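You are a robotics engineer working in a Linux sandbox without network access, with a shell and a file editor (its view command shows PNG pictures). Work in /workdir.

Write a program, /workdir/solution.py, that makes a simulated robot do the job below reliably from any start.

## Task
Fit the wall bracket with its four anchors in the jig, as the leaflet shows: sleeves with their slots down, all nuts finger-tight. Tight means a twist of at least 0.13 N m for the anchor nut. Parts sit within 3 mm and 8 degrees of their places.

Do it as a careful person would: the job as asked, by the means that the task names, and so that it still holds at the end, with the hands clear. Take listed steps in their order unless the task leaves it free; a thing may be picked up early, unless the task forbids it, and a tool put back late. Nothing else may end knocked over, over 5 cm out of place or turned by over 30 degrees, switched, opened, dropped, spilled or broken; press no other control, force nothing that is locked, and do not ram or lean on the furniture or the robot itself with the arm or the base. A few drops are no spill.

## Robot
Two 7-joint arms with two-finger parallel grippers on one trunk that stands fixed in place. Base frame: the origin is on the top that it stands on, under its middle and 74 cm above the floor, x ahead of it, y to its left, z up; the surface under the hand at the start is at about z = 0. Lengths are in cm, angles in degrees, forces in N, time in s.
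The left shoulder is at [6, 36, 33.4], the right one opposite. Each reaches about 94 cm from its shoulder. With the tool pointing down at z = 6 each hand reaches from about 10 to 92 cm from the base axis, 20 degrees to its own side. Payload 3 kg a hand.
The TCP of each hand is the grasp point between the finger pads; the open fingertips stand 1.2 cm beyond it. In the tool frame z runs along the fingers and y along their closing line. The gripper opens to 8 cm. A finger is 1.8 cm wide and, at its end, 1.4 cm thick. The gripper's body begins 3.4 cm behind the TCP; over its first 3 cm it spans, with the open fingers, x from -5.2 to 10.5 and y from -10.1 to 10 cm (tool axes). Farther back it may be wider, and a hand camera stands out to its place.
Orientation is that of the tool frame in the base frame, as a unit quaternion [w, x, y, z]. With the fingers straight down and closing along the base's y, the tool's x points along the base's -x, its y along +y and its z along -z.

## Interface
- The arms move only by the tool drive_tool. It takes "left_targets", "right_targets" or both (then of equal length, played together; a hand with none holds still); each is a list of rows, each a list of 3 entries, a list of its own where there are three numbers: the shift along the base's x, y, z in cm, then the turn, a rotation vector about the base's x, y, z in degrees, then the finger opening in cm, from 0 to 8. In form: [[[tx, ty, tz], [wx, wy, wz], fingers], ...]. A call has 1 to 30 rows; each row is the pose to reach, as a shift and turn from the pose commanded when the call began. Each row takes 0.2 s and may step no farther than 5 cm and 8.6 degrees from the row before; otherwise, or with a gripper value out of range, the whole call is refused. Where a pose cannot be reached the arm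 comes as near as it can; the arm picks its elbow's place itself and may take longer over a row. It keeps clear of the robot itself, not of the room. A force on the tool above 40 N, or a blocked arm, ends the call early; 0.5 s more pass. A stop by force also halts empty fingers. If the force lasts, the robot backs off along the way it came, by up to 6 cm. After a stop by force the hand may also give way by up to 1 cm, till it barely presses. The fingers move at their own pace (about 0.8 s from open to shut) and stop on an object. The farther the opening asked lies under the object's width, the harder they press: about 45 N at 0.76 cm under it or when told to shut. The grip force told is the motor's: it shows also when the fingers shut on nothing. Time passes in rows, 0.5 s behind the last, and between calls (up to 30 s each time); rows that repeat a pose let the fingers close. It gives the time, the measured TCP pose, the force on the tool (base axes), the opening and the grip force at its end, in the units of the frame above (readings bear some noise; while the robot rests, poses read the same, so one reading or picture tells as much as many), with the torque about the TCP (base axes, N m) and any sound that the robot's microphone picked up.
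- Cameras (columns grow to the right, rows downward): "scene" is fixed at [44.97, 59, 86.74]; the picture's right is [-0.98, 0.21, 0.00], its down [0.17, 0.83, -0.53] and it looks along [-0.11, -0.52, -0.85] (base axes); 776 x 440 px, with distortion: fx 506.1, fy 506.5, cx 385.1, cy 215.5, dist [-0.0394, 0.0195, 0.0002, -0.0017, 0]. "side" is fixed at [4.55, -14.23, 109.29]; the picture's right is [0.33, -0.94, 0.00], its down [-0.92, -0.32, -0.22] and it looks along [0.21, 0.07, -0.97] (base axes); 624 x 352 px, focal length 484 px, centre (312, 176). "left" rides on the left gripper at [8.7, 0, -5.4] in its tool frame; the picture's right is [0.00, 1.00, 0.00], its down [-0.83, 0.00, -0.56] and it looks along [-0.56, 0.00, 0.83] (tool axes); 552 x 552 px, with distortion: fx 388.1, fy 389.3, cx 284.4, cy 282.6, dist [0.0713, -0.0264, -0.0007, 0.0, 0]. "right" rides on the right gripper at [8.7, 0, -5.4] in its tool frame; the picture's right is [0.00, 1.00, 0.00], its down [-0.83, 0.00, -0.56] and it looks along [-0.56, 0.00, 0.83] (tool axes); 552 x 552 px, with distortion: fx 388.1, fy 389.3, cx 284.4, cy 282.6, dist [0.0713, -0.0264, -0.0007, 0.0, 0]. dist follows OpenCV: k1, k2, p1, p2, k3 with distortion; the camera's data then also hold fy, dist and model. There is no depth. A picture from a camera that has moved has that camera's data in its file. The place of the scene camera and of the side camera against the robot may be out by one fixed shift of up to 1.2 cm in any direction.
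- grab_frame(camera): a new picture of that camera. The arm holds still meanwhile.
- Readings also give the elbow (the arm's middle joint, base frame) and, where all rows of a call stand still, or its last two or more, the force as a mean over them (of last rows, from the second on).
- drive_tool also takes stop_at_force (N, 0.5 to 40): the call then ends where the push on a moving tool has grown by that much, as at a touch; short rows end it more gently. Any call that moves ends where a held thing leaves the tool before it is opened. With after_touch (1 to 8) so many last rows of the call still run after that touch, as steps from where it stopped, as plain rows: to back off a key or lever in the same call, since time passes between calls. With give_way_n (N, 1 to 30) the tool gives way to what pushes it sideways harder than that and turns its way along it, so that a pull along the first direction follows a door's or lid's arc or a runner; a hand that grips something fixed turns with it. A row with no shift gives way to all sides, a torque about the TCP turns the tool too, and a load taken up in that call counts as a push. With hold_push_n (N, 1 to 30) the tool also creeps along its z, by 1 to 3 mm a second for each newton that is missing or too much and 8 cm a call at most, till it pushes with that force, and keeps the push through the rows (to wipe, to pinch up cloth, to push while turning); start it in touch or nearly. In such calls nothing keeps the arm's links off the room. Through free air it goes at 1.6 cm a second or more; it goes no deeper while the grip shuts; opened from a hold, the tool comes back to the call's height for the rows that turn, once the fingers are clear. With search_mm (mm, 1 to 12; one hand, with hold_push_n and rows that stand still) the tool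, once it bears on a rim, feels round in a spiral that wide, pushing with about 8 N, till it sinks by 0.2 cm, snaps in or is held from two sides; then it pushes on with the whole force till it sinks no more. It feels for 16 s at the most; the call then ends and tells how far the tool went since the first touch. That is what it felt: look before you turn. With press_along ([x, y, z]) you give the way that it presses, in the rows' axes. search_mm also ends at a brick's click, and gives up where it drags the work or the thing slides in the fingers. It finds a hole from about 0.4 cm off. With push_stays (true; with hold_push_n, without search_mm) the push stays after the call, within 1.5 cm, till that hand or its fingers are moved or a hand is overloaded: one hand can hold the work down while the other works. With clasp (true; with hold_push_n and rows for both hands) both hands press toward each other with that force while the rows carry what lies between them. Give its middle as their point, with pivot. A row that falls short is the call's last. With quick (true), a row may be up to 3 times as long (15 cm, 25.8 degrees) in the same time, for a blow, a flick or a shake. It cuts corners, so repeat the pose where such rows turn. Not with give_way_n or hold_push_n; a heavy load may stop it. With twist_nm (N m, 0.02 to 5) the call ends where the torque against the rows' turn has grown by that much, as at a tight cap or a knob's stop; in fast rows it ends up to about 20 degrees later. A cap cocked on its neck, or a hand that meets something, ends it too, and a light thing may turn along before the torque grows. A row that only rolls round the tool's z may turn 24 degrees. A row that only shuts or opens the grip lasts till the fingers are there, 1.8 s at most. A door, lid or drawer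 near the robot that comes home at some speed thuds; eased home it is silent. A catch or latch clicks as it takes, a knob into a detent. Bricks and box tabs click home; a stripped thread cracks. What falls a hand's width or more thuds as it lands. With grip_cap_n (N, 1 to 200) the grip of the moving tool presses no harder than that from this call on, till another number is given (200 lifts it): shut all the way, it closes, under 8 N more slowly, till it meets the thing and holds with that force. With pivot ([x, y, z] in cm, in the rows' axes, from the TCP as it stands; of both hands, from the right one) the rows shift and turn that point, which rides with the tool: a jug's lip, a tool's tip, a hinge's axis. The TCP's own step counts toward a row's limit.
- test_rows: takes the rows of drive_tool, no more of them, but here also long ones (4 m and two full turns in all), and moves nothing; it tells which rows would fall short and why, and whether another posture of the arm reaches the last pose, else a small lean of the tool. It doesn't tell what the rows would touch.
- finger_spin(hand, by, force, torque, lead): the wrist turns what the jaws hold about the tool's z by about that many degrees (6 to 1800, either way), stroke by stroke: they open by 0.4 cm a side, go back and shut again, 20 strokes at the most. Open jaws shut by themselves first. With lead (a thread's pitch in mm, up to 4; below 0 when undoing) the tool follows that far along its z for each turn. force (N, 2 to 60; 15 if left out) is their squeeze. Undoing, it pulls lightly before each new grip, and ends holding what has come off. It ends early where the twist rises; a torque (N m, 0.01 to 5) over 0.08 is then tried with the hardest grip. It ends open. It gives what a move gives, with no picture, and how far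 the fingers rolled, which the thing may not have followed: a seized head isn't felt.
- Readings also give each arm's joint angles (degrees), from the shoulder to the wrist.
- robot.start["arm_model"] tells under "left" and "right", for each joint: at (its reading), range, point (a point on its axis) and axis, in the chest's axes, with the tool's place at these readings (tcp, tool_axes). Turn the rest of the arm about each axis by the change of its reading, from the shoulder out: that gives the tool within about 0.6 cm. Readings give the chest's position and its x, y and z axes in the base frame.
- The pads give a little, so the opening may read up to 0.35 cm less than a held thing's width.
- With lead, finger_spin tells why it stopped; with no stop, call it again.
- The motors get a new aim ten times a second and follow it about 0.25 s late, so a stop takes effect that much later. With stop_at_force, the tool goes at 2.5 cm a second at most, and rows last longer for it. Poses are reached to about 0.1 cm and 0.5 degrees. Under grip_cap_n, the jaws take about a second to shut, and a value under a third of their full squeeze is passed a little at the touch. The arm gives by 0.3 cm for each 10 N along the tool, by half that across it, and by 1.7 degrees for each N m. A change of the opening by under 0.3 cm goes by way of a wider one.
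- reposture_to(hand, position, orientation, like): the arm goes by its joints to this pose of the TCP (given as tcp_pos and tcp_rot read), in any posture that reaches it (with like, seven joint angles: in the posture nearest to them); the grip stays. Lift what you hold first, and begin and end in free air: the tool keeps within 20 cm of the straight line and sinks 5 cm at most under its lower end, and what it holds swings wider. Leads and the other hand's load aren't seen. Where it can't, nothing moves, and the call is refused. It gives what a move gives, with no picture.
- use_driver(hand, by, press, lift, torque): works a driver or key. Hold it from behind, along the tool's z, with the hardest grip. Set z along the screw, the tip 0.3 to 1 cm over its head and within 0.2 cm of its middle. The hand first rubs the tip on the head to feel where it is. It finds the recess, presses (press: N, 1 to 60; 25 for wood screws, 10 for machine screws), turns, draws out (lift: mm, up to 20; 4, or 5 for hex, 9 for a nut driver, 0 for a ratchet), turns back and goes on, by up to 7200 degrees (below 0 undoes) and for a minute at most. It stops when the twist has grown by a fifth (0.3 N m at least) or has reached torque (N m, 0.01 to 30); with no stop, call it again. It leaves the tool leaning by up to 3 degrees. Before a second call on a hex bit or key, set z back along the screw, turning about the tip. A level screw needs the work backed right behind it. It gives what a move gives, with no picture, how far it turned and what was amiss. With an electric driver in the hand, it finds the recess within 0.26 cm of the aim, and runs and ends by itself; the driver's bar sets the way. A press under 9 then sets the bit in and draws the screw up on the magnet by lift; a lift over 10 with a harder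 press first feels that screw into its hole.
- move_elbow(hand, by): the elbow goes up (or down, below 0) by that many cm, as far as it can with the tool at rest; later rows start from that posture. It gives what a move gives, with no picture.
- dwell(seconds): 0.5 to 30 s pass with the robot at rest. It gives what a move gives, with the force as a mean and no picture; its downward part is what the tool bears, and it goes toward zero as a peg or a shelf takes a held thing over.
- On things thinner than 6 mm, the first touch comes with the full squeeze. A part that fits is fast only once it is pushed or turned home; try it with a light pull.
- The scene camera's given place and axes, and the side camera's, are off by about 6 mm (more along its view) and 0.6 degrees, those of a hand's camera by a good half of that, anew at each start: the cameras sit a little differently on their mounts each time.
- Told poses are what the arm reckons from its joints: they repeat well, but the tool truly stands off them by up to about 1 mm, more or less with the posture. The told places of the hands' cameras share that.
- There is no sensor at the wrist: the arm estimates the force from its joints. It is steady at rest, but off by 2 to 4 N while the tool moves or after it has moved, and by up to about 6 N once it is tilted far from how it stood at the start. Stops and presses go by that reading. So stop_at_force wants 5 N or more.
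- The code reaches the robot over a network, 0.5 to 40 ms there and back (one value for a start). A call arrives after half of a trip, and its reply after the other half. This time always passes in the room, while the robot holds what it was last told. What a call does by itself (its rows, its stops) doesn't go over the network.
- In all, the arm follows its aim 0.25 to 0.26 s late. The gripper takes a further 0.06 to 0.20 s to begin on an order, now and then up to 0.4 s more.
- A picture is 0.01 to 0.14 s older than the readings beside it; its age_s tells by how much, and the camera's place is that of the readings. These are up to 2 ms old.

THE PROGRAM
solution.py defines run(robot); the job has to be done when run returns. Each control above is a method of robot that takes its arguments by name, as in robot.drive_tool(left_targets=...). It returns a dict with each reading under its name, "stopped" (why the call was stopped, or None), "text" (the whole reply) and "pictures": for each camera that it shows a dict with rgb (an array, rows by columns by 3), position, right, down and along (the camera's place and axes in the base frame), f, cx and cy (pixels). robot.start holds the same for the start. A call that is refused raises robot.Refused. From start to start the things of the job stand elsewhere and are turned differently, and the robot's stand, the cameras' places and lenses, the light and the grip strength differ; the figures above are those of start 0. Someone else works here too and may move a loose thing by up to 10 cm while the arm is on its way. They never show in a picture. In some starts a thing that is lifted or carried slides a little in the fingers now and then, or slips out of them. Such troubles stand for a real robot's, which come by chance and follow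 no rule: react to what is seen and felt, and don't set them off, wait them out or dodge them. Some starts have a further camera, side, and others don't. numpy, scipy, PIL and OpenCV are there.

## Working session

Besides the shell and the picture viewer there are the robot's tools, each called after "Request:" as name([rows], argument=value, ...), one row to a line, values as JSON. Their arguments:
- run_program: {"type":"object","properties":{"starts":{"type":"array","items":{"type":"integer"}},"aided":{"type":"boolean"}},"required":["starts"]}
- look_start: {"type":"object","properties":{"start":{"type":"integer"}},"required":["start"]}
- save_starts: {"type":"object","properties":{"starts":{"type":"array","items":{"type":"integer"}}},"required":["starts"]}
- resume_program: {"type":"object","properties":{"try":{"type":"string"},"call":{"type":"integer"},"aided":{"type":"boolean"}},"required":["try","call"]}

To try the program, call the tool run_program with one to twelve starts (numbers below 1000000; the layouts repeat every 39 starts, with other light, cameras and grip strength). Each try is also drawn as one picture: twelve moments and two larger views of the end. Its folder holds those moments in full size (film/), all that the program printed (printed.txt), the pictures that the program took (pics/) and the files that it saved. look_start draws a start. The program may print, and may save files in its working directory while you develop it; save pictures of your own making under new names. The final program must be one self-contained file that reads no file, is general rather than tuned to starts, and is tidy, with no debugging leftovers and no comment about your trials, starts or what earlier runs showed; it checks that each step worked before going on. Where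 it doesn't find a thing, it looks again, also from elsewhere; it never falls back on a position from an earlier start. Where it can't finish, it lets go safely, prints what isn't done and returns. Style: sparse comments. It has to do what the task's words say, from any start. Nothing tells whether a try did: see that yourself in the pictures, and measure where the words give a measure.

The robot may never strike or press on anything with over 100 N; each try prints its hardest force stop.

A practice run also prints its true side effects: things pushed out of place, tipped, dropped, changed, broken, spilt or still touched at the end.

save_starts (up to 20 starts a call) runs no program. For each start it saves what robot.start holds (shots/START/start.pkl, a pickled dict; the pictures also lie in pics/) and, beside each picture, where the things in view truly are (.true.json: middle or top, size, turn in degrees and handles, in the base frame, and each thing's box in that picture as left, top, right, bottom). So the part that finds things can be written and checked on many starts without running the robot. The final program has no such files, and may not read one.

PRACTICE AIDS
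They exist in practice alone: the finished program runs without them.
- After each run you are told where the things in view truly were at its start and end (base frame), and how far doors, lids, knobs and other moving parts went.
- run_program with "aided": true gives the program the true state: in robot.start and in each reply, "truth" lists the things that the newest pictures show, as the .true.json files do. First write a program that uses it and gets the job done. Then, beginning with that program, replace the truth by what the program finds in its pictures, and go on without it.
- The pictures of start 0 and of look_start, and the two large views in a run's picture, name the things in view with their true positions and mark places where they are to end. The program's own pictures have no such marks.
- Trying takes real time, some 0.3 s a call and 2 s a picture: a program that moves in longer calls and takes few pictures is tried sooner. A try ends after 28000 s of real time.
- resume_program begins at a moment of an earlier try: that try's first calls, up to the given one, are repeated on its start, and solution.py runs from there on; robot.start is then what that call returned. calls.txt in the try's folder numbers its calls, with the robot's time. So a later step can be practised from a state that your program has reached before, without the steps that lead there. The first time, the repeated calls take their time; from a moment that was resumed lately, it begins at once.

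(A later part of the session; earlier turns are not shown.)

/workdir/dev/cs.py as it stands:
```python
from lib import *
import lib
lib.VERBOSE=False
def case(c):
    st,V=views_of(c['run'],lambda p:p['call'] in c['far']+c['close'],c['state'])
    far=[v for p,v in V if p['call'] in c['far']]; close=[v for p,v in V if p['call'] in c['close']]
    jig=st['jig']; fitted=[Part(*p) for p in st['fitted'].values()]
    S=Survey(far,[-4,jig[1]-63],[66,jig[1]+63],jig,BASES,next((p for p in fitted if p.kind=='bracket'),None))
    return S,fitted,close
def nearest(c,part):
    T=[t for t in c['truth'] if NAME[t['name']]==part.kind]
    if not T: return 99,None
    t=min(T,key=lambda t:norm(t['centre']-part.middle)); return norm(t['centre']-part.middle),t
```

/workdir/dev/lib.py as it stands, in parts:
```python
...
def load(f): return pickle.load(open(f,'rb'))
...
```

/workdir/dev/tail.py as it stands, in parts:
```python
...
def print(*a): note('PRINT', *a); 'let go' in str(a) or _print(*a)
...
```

```bash
cd /workdir/dev; python3 - <<'E'
from cs import *
C=load('all24.pkl')
for i in (18,19,22,28):
    c=C[i]; st=load(f"../runs/{c['run']}/record.pkl")['states'][c['state']][1]
    print(i,c['run'],c['far'][0],list(st['fitted']),[(t['name'].split()[-1],t['centre'],t['tilt']) for t in c['truth'] if t['name'].split()[-1] in('sleeve','bolt')])
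E
grep -n "^DROP\|^LANDED\|^PRINT" ../runs/026_start553/log.txt ../runs/026_start571/log.txt ../runs/026_start562/log.txt ../runs/026_start576/log.txt ../runs/026_start581/log.txt | grep -v "let go" | cut -d/ -f3- | sed 's/log.txt://' | cut -c10-150
```

```text
18 024_start432 609 [('bolt', 0), ('bolt', 1), ('bolt', 2)] [('bolt', [32.2, -10.0, 0.8], 92), ('sleeve', [47.7, 26.3, 3.0], 0), ('bolt', [35.2, 12.8, 5.9], 0), ('sleeve', [18.0, 24.9, 3.0], 0), ('bolt', [35.2, 23.2, 5.9], 0), ('sleeve', [-14.2, 60.1, -73.2], 90), ('bolt', [28.8, 23.2, 5.9], 0), ('sleeve', [47.6, 13.2, 3.0], 0)]
19 024_start432 698 [('bolt', 0), ('bolt', 1), ('bolt', 2), ('bolt', 3)] [('bolt', [28.8, 12.8, 5.9], 0), ('sleeve', [47.7, 26.3, 3.0], 0), ('bolt', [35.2, 12.8, 5.9], 0), ('sleeve', [18.0, 24.9, 3.0], 0), ('bolt', [35.2, 23.2, 5.9], 0), ('sleeve', [-14.2, 60.1, -73.2], 90), ('bolt', [28.8, 23.2, 5.9], 0), ('sleeve', [47.6, 13.2, 3.0], 0)]
22 024_start432 884 [('bolt', 0), ('bolt', 1), ('bolt', 2), ('sleeve', 0), ('sleeve', 1), ('sleeve', 2), ('bolt', 3)] [('bolt', [28.8, 12.8, 5.9], 0), ('sleeve', [35.2, 12.9, 5.8], 0), ('bolt', [35.2, 12.8, 5.9], 0), ('sleeve', [28.7, 23.2, 5.8], 0), ('bolt', [35.2, 23.2, 5.9], 0), ('sleeve', [-14.2, 60.1, -73.2], 90), ('bolt', [28.8, 23.2, 5.9], 0), ('sleeve', [35.1, 23.2, 5.8], 0)]
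28 024_start436 434 [('bolt', 0), ('bolt', 2), ('bolt', 3), ('sleeve', 0), ('sleeve', 2), ('sleeve', 3)] [('bolt', [23.4, -2.4, 5.9], 5), ('sleeve', [30.2, 8.2, 5.8], 0), ('bolt', [23.8, 8.3, 5.9], 0), ('sleeve', [23.4, -2.4, 5.9], 5), ('bolt', [31.7, -2.9, 5.8], 24), ('sleeve', [23.8, 8.3, 5.8], 0), ('bolt', [30.2, 8.2, 5.9], 0), ('sleeve', [31.8, -2.9, 5.8], 24)]
553/98:PRINT Trying again: a nut slipped out of the fingers
553/154:DROP bolt 0 travel <bolt [27.7  13.32 17.52] y-30 t0 s0.00>
553/204:LANDED bolt [37.9, 12.5, 0.8] y 42.0 t 92 found <bolt [37.89 12.53  0.74] y-49 t92 s0.58> off 0.07
553/294:DROP bolt 1 lift <bolt [23.04 27.09 15.68] y-0 t1 s0.00>
553/403:DROP bolt 2 lift <bolt [22.52 32.14 15.23] y-0 t0 s0.00>
553/461:LANDED bolt [21.6, 34.0, 5.6] y -72.0 t 32 found <bolt [21.99 37.04  5.85] y0 t0 s0.48> off 3.07
553/480:PRINT Trying again: the fingers met something on the way to a bolt
553/530:LANDED bolt [21.5, 34.0, 5.6] y -77.0 t 33 found <bolt [22.08 34.15  7.92] y0 t0 s0.25> off 2.40
553/546:PRINT Trying again: a bolt is no longer where it was
553/611:LANDED bolt [21.5, 34.0, 5.6] y -77.0 t 33 found <bolt [21.62 34.09  6.23] y-66 t138 s0.34> off 0.65
553/655:PRINT Trying again: a bolt is no longer where it was
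553/717:LANDED bolt [21.5, 34.0, 5.6] y -77.0 t 34 found <bolt [21.42 34.18  5.96] y114 t39 s0.42> off 0.41
553/836:PRINT Trying again: a bolt slipped out of the fingers
553/906:LANDED bolt [40.8, 41.1, 0.8] y 124.0 t 92 found <bolt [40.77 41.01  0.88] y124 t93 s0.58> off 0.12
553/928:DROP bolt 3 travel <bolt [24.46  0.1  17.59] y90 t0 s0.00>
553/996:LANDED bolt [23.6, 9.3, 6.0] y 151.0 t 15 found <bolt [27.65  9.85  1.86] y91 t95 s0.59> off 5.82
553/997:LANDED bolt [27.6, 9.9, 2.0] y 8.0 t 95 found <bolt [27.65  9.85  1.86] y91 t95 s0.59> off 0.15
553/1104:PRINT Trying again: a bolt slipped out of the fingers
553/1171:LANDED bolt [24.1, 16.5, 2.7] y 93.0 t 66 found <bolt [24.74 13.97  4.73] y0 t0 s0.37> off 3.31
553/1172:LANDED bolt [22.4, 12.2, 2.0] y -88.0 t 109 found <bolt [22.43 12.12  2.  ] y124 t107 s0.59> off 0.09
553/1209:PRINT Trying again: a bolt is no longer where it was
553/1273:LANDED bolt [24.1, 16.5, 2.7] y 93.0 t 66 found <bolt [22.42 12.12  2.  ] y124 t108 s0.61> off 4.74
553/1274:LANDED bolt [22.4, 12.2, 2.0] y -88.0 t 109 found <bolt [22.42 12.12  2.  ] y124 t108 s0.61> off 0.09
553/1333:PRINT Trying again: a bolt cannot be brought to its place as it is held
553/1413:LANDED bolt [24.2, 16.5, 2.7] y 92.0 t 67 found <bolt [24.21 17.25  4.7 ] y0 t0 s0.40> off 2.13
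553/1414:LANDED bolt [23.8, 8.2, 17.6] y -90.0 t 0 found <bolt [30.16  8.21  5.92] y30 t0 s0.00> off 13.30
553/1415:LANDED bolt [36.9, -43.6, 0.8] y -90.0 t 92 found <bolt [ 36.91 -43.55   0.81] y90 t92 s0.61> off 0.05
553/1425:PRINT Trying again: a bolt is no longer where it was
553/1501:LANDED bolt [24.2, 16.5, 2.7] y 92.0 t 67 found <bolt [24.19 16.53  2.51] y96 t73 s0.54> off 0.19
553/1502:LANDED bolt [36.9, -43.6, 0.8] y -90.0 t 92 found <bolt [ 36.91 -43.54   0.89] y90 t93 s0.64> off 0.11
553/1559:PRINT Trying again: a bolt cannot be brought to its place as it is held
553/1560:PRINT END 'stuck' 2
571/117:PRINT Trying again: a washer is no longer where it was
571/175:DROP bolt 0 travel <bolt [29.65 27.13 17.56] y-30 t0 s0.00>
571/224:LANDED bolt [36.4, 26.7, 1.4] y 61.0 t 100 found <bolt [36.39 26.75  1.38] y-21 t101 s0.60> off 0.06
571/325:DROP bolt 2 lift <bolt [28.66 45.71 13.32] y-0 t0 s0.00>
571/393:LANDED bolt [36.4, 26.7, 1.4] y 61.0 t 100 found <bolt [36.38 26.75  1.41] y-22 t100 s0.60> off 0.05
571/494:DROP bolt 3 travel <bolt [29.89  3.75 17.58] y90 t0 s0.00>
571/564:LANDED bolt [29.4, -7.2, 0.8] y -111.0 t 92 found <bolt [29.55 -7.21  0.78] y-109 t91 s0.57> off 0.15
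571/651:DROP sleeve 0 travel <sleeve [42.83 10.8  15.94] y40 t0 s0.00>
571/719:LANDED sleeve [45.2, 14.1, 0.8] y -36.0 t 90 found <sleeve [45.47 13.99  0.7 ] y58 t91 s0.54> off 0.31
571/762:PRINT Trying again: a washer is no longer where it was
571/828:LANDED sleeve [45.9, -21.2, 0.8] y -120.0 t 90 found <sleeve [ 46.05 -21.16   0.79] y-25 t91 s0.54> off 0.16
571/989:DROP sleeve 3 lift <sleeve [20.78 39.78 12.21] y-0 t0 s0.00>
571/1150:DROP washer 0 travel <washer [29.47 11.51 15.96] y-21 t0 s0.00>
571/1208:LANDED washer [14.9, 13.5, 0.1] y -106.0 t 180 found <washer [14.97 13.51  0.02] y0 t0 s0.86> off 0.11
571/1392:DROP nut 0 lift <nut [33.52 -6.81 13.87] y42 t1 s0.00>
571/1453:LANDED nut [41.5, 26.7, 0.5] y -160.0 t 0 found <nut [41.58 26.72  0.42] y16 t0 s0.73> off 0.11
571/1454:LANDED nut [44.6, 6.3, 0.5] y 86.0 t 0 found <nut [44.69  6.31  0.44] y27 t0 s0.74> off 0.11
571/1455:LANDED nut [27.4, -13.9, 0.5] y 141.0 t 0 found <nut [ 27.52 -13.78   0.45] y25 t0 s0.65> off 0.18
571/1649:PRINT END 'enough' 15
562/168:DROP bolt 1 travel <bolt [32.27 18.64 17.59] y-30 t0 s0.00>
562/367:DROP bolt 3 lift <bolt [19.34 47.76  7.24] y-0 t0 s0.00>
562/530:DROP sleeve 1 lift <sleeve [23.78 16.82  8.93] y-0 t1 s0.00>
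562/647:DROP sleeve 2 lift <sleeve [23.81 16.79 11.28] y-0 t0 s0.00>
562/759:DROP sleeve 3 lift <sleeve [23.35 23.57  5.57] y-0 t0 s0.00>
562/921:PRINT Trying again: a bracket is not in its place
562/1157:PRINT Trying again: a nut is no longer where it was
562/1239:DROP nut 0 travel <nut [32.06 21.55 16.17] y-140 t0 s0.00>
562/1300:LANDED nut [32.1, 21.6, 9.7] y 100.0 t 0 found <nut [32.11 21.6   9.64] y42 t0 s0.80> off 0.06
562/1301:LANDED nut [28.7, -19.0, 0.5] y 93.0 t 0 found <nut [ 28.76 -18.99   0.48] y33 t0 s0.78> off 0.06
562/1302:LANDED nut [27.9, 0.1, 0.5] y 90.0 t 0 found <nut [27.96  0.05  0.48] y32 t0 s0.77> off 0.08
562/1448:DROP nut 1 lift <nut [46.15  6.03 12.11] y2 t0 s0.00>
562/1508:LANDED nut [42.4, 4.8, 1.0] y 71.0 t 90 found <nut [42.43  4.78  0.93] y71 t90 s0.53> off 0.08
562/1509:LANDED nut [28.7, -19.0, 0.5] y 93.0 t 0 found <nut [ 28.75 -19.     0.5 ] y33 t0 s0.78> off 0.05
562/1510:LANDED nut [27.9, 0.1, 0.5] y 90.0 t 0 found <nut [27.96  0.05  0.47] y30 t0 s0.78> off 0.08
562/1592:PRINT END 'enough' 15
576/162:DROP bolt 1 lift <bolt [15.27 14.32  9.96] y-0 t0 s0.00>
576/312:PRINT Trying again: a bolt slipped out of the fingers
576/380:LANDED bolt [14.4, 11.4, 5.6] y -91.0 t 33 found <bolt [14.78 11.37  5.6 ] y104 t35 s0.41> off 0.38
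576/475:DROP sleeve 0 travel <sleeve [39.3  -5.05 15.97] y20 t0 s0.00>
576/673:DROP sleeve 2 travel <sleeve [34.62 -2.35 16.01] y-40 t0 s0.00>
576/740:LANDED sleeve [29.6, 12.7, 0.8] y -66.0 t 90 found <sleeve [29.78 12.53  0.85] y28 t91 s0.63> off 0.25
576/968:DROP washer 1 travel <washer [ 31.57 -27.52  16.44] y60 t0 s0.00>
576/1024:LANDED washer [28.9, -27.1, 0.1] y 176.0 t 180 found <washer [ 29.09 -27.09   0.11] y0 t0 s0.79> off 0.19
576/1044:PRINT Trying again: the fingers did not get hold of a washer
576/1099:LANDED washer [29.0, -27.0, 0.1] y 177.0 t 180 found <washer [ 29.13 -27.08   0.1 ] y0 t0 s0.81> off 0.15
576/1190:DROP washer 2 travel <washer [ 29.83 -17.64  16.56] y100 t0 s0.00>
576/1246:LANDED washer [30.6, -18.1, 9.3] y 17.0 t 0 found <washer [ 30.65 -18.17   9.29] y0 t0 s0.80> off 0.09
576/1383:DROP nut 0 lift <nut [22.37  3.95  6.44] y29 t0 s0.00>
576/1444:LANDED nut [44.6, -42.0, 0.5] y 91.0 t 0 found <nut [ 44.72 -42.03   0.5 ] y30 t0 s0.71> off 0.12
576/1445:LANDED nut [22.3, 3.9, 0.5] y 30.0 t 0 found <nut [22.49  3.96  0.51] y30 t0 s0.77> off 0.20
576/1446:LANDED nut [40.2, -39.6, 0.5] y 31.0 t 0 found <nut [ 40.3  -39.64   0.48] y31 t0 s0.74> off 0.11
576/1586:DROP nut 1 travel <nut [ 36.17 -20.93  16.28] y-100 t0 s0.00>
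576/1646:LANDED nut [21.9, 4.1, 0.5] y 163.0 t 0 found <nut [22.06  4.09  0.49] y46 t0 s0.79> off 0.16
576/1647:LANDED nut [36.4, -27.4, 0.5] y -60.0 t 0 found <nut [ 36.56 -27.46   0.47] y-1 t0 s0.73> off 0.18
576/1762:PRINT END 'enough' 15
581/127:DROP bolt 0 travel <bolt [25.43 33.97 17.6 ] y30 t0 s0.00>
581/271:DROP bolt 2 travel <bolt [28.53 24.73 17.62] y30 t0 s0.00>
581/339:LANDED bolt [31.7, 32.4, 0.8] y -88.0 t 92 found <bolt [31.78 32.24  0.62] y-1 t91 s0.51> off 0.26
581/359:PRINT Trying again: the fingers did not get hold of a bolt
581/426:LANDED bolt [31.5, 31.9, 0.8] y -103.0 t 92 found <bolt [31.54 31.82  0.7 ] y-17 t91 s0.53> off 0.14
581/578:DROP sleeve 0 travel <sleeve [36.9  19.04 15.94] y80 t0 s0.00>
581/643:LANDED sleeve [46.3, 17.6, 0.8] y -5.0 t 90 found <sleeve [46.53 17.62  0.79] y82 t90 s0.65> off 0.23
581/682:PRINT Trying again: a sleeve is no longer where it was
581/748:LANDED sleeve [43.3, 54.3, 0.8] y 178.0 t 90 found <sleeve [43.47 54.4   0.68] y91 t90 s0.60> off 0.23
581/811:DROP sleeve 1 lift <sleeve [42.57 39.58  6.42] y0 t0 s0.00>
581/1231:DROP nut 0 lift <nut [37.89  1.85  2.59] y8 t0 s0.00>
581/1292:LANDED nut [21.1, 13.4, 0.5] y 162.0 t 0 found <nut [21.26 13.53  0.38] y43 t0 s0.70> off 0.24
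581/1293:LANDED nut [37.9, 1.7, 0.5] y -111.0 t 0 found <nut [38.03  1.83  0.47] y8 t0 s0.75> off 0.19
581/1294:LANDED nut [8.7, -10.8, 0.5] y 91.0 t 0 found <nut [  8.77 -10.77   0.55] y28 t0 s0.76> off 0.09
581/1486:PRINT END 'enough' 15
```

```bash
cd /workdir/dev; ls; cat mk.sh final.sh mm.sh; wc -l p?.py
```

```text
a.txt
addsites.py
all24.pkl
all25.pkl
all26.pkl
b.txt
bak
bak23
bak25
bak26
base0.py
bf.py
bf2.py
bf3.py
bf4.py
c26.txt
cal009.pkl
cases.pkl
cs.py
d1.py
d2.py
d3.py
d4.py
e1.py
e2.py
e3.py
e4.py
e5.py
e6.py
e7.py
e8.py
ed1.py
ed2.py
ed3.py
ed4.py
ed5.py
ed6.py
ed7.py
final.sh
g.pkl
g1.py
g2.pkl
g2.py
g3.py
k1.py
ko.pkl
ko.py
ko2.py
lay.py
lb.sh
lg.sh
lib.py
m1.py
m1.txt
m1_old.txt
m2.txt
mc.py
mc2.py
mcf1.pkl
mcf2.pkl
mcv.py
mk.sh
mkcases.py
mkr.sh
mksites.py
mm.sh
mock.py
mont.py
p1.py
p2.py
p3.py
p4.py
p5.py
p6.py
p7.py
rf.py
run_a.py
run_d.py
run_p.py
run_r.py
run_s.py
run_x.py
sheet.py
sites.pkl
slips.py
st.py
sub.py
sum.sh
t.py
t2.py
t_all.py
t_br.py
t_br2.py
t_c.py
t_col.py
t_false.py
t_gold.py
t_hb.py
t_if.py
t_if2.py
t_if3.py
t_if4.py
t_inf.py
t_one.py
t_one2.py
t_ring.py
t_roll.py
t_sb.py
t_sl.py
t_slot.py
t_stray.py
t_sv.py
t_undo.py
t_x.py
tail.py
tips.pkl
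truth.py
ts.py
v.png
v0.py
v4.py
v5.py
w4.py
why.py
#!/bin/sh
cd /workdir/dev; cat p1.py p2.py p3.py p4.py p5.py p6.py tail.py ${1:-run_a.py} > ../solution.py; python3 -c "import ast;ast.parse(open('/workdir/solution.py').read())"; python3 -m pyflakes ../solution.py 2>/dev/null | head
#!/bin/sh
cd /workdir/dev
cat p1.py p2.py p3.py p4.py p5.py p6.py p7.py | grep -v '^ *note(\|^ *checkpoint(' | sed 's/for k in range(8):$/for _ in range(8):/' > ../solution.py
python3 -c "import ast;ast.parse(open('/workdir/solution.py').read())"; python3 -m pyflakes ../solution.py 2>/dev/null | head
grep -n "note\|checkpoint\|remarks" ../solution.py; wc ../solution.py
#!/bin/bash
L=("$@"); n=${#L[@]}; h=$(( (n+1)/2 ))
(timeout 280 python3 -u mock.py ${L[@]:0:$h} > m1.txt 2>&1 &  timeout 280 python3 -u mock.py ${L[@]:$h} > m2.txt 2>&1; wait); cat m1.txt m2.txt | sed 's/cost \([0-9.]*\).*/c\1/; s/ s0\...>/>/' | grep -v "pitch 0 c[01]\|pitch -\?[12]0 c[01]" | cut -c1-150 | awk '/=====/{n=0} !/MOCK/ || n++<2' | grep "${G:-.}"
   100 p1.py
   459 p2.py
   410 p3.py
   306 p4.py
   444 p5.py
   689 p6.py
    11 p7.py
  2419 total
```

```bash
cd /workdir/dev; ./mk.sh; time (R=1 G="ok\|FAIL\|Error\|MOCK\|Trying" ./mm.sh 0 5 11 17 23 30 | uniq -c); cat run_s.py
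```

```text
      1 0 ok sim 731 calls 473 swings 41 cpu 13
      1 5 ok sim 799 calls 521 swings 64 cpu 24
      1 11 ok sim 812 calls 529 swings 62 cpu 19
      1 17 ok sim 726 calls 475 swings 43 cpu 12
      1 23 ok sim 746 calls 482 swings 51 cpu 11
      1 30 ok sim 782 calls 519 swings 55 cpu 41
CHANCE = dict(bolt=.55, sleeve=.55, bracket=.15, washer=.3, nut=.7)
def run(robot):
    global grip_styles, scattered_styles
    rng = np.random.default_rng(int(robot.start['pictures']['left']['rgb'].sum()))
    job = _S['job'] = Job(Spy(robot)); site = job.site; dropped = set(); last = {}; fails = [0]
    plain = grip_styles
    def styles(part, floor):
        S = plain(part, floor)
        return [] if forced(part) else S
    def forced(part):
        return last.get('force') and part.kind == last['kind'] and floorbound(part) and not site.on_jig(part) and all(norm(part.middle[:2] - p.middle[:2]) > 1 for p in last['before'])
    def floorbound(part): return part.tilt > 80 and part.middle[2] < 1.1 if part.kind in RODS else part.tilt < 10 and part.pos[2] < .3 and part.kind != 'bracket'
    scatter = scattered_styles
    def scatter2(part, floor):
        S = scatter(part, floor)
        return [s._replace(cost=LAST_RESORT + 1 + 8 * rng.uniform() + (8 - min(8, abs(s.roll))) + 3 * (s.width > 5)) for s in S] if forced(part) else S
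    scattered_styles = scatter2
    pick, install, survey, recover = job.pick, job.install, job.survey, job.recover
    def pick2(grip):
        last['grip'] = grip; note('  style', ' '.join('%s %.2f' % kv for kv in grip.style._asdict().items() if kv[0] != 'yaws'), 'way', grip.route[2] - grip.route[1])
        ok = False
        try: ok = pick(grip); return ok
        finally:
            if grip.cost > LAST_RESORT: note('SCATTER', grip.part.kind, ok, 'forced' if forced(grip.part) else 'NEEDED')
            if ok and grip.cost > LAST_RESORT: last['force'] = 0
    advance = job.advance
    def advance2(kind):
        parts = [part for part in site.loose if forced(part)]
        if parts and job.move_away(parts, np.inf): return
        last['force'] = 0; advance(kind)
    job.advance = advance2
    def install2(corner):
        arm = job.arm; kind = arm.held.kind
        if (kind, corner) not in dropped and rng.uniform() < CHANCE[kind]:
            p, R = arm.pose(); route = last['grip'].route
            if rng.uniform() < .55:
                path = samples(route, .5); k = rng.integers(3, len(path)); how = 'lift'
                arm.follow([(x, R) for x in path[:k - 1:-2]] + [(path[k], R)], rest=1)
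                job.way_out = route[1:]
            else:
                p1, R1, q = job.planner.insertion(arm, arm.held, corner); how = 'travel'
                p1 = at_height(p1, site.height(R1, arm.opening, arm.held)); job.travel(q, p1, R1)
                d = at_height(p - p1, 0); x = p1 + unit(d) * min(norm(d), rng.uniform(0, 16))
                if np.isfinite(job.planner.rate(arm, x[None], R1[None], 3, site.cloud())[1][0]): arm.move(x, R1, rest=1)
            dropped.add((kind, corner)); note('DROP', kind, corner, how, arm.held.carried(*arm.pose()))
            arm.let_go(arm.width + 1); arm.drive([(np.zeros(3), np.zeros(3))] * 5); fails[0] = 0; last['kind'] = kind
            last['force'] = rng.uniform() < .7; last['before'] = list(site.loose); job.planner.failed.clear()
            raise Trouble('let go')
        dropped.add((kind, corner)); install(corner); fails[0] = 0
        if kind == 'nut' and len(site.vacant('nut')) < 3: raise KeyError('enough')
    def recover2():
        fails[0] += 1
        if fails[0] > 2: last['force'] = 0
        if fails[0] > 5: raise KeyError('stuck')
        n = len(_S['pics']); recover(); seen = {}
        for pic in _S['pics'][n:]:
            for t in pic['truth'] or []:
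                if t['name'].split()[-1] == last.get('kind'): seen[tuple(np.round(t['centre'], 0))] = t
        for t in seen.values():
            near = min(site.parts(), key=lambda p: norm(p.middle - t['centre']) + 2 * (p.kind != last['kind']))
            if near not in site.fitted.values() and (t['tilt'] > 3 or last['kind'] not in RODS and abs(t['centre'][2] - 2.12) > .1) or norm(near.middle - t['centre']) > .4:
                note('LANDED', last['kind'], t['centre'], 'y', t['yaw'], 't', t['tilt'], 'found', near, 'off %.2f' % norm(near.middle - t['centre']))
    job.pick, job.install, job.recover = pick2, install2, recover2
    try:
        job.prepare(); job.assemble()
    except KeyError as e: print('END', e, len(site.fitted))
    except Exception:
        note(traceback.format_exc()); _print(traceback.format_exc()[-300:])
    checkpoint(job, 'end')
real	1m4.892s
user	1m59.129s
sys	0m0.189s
```

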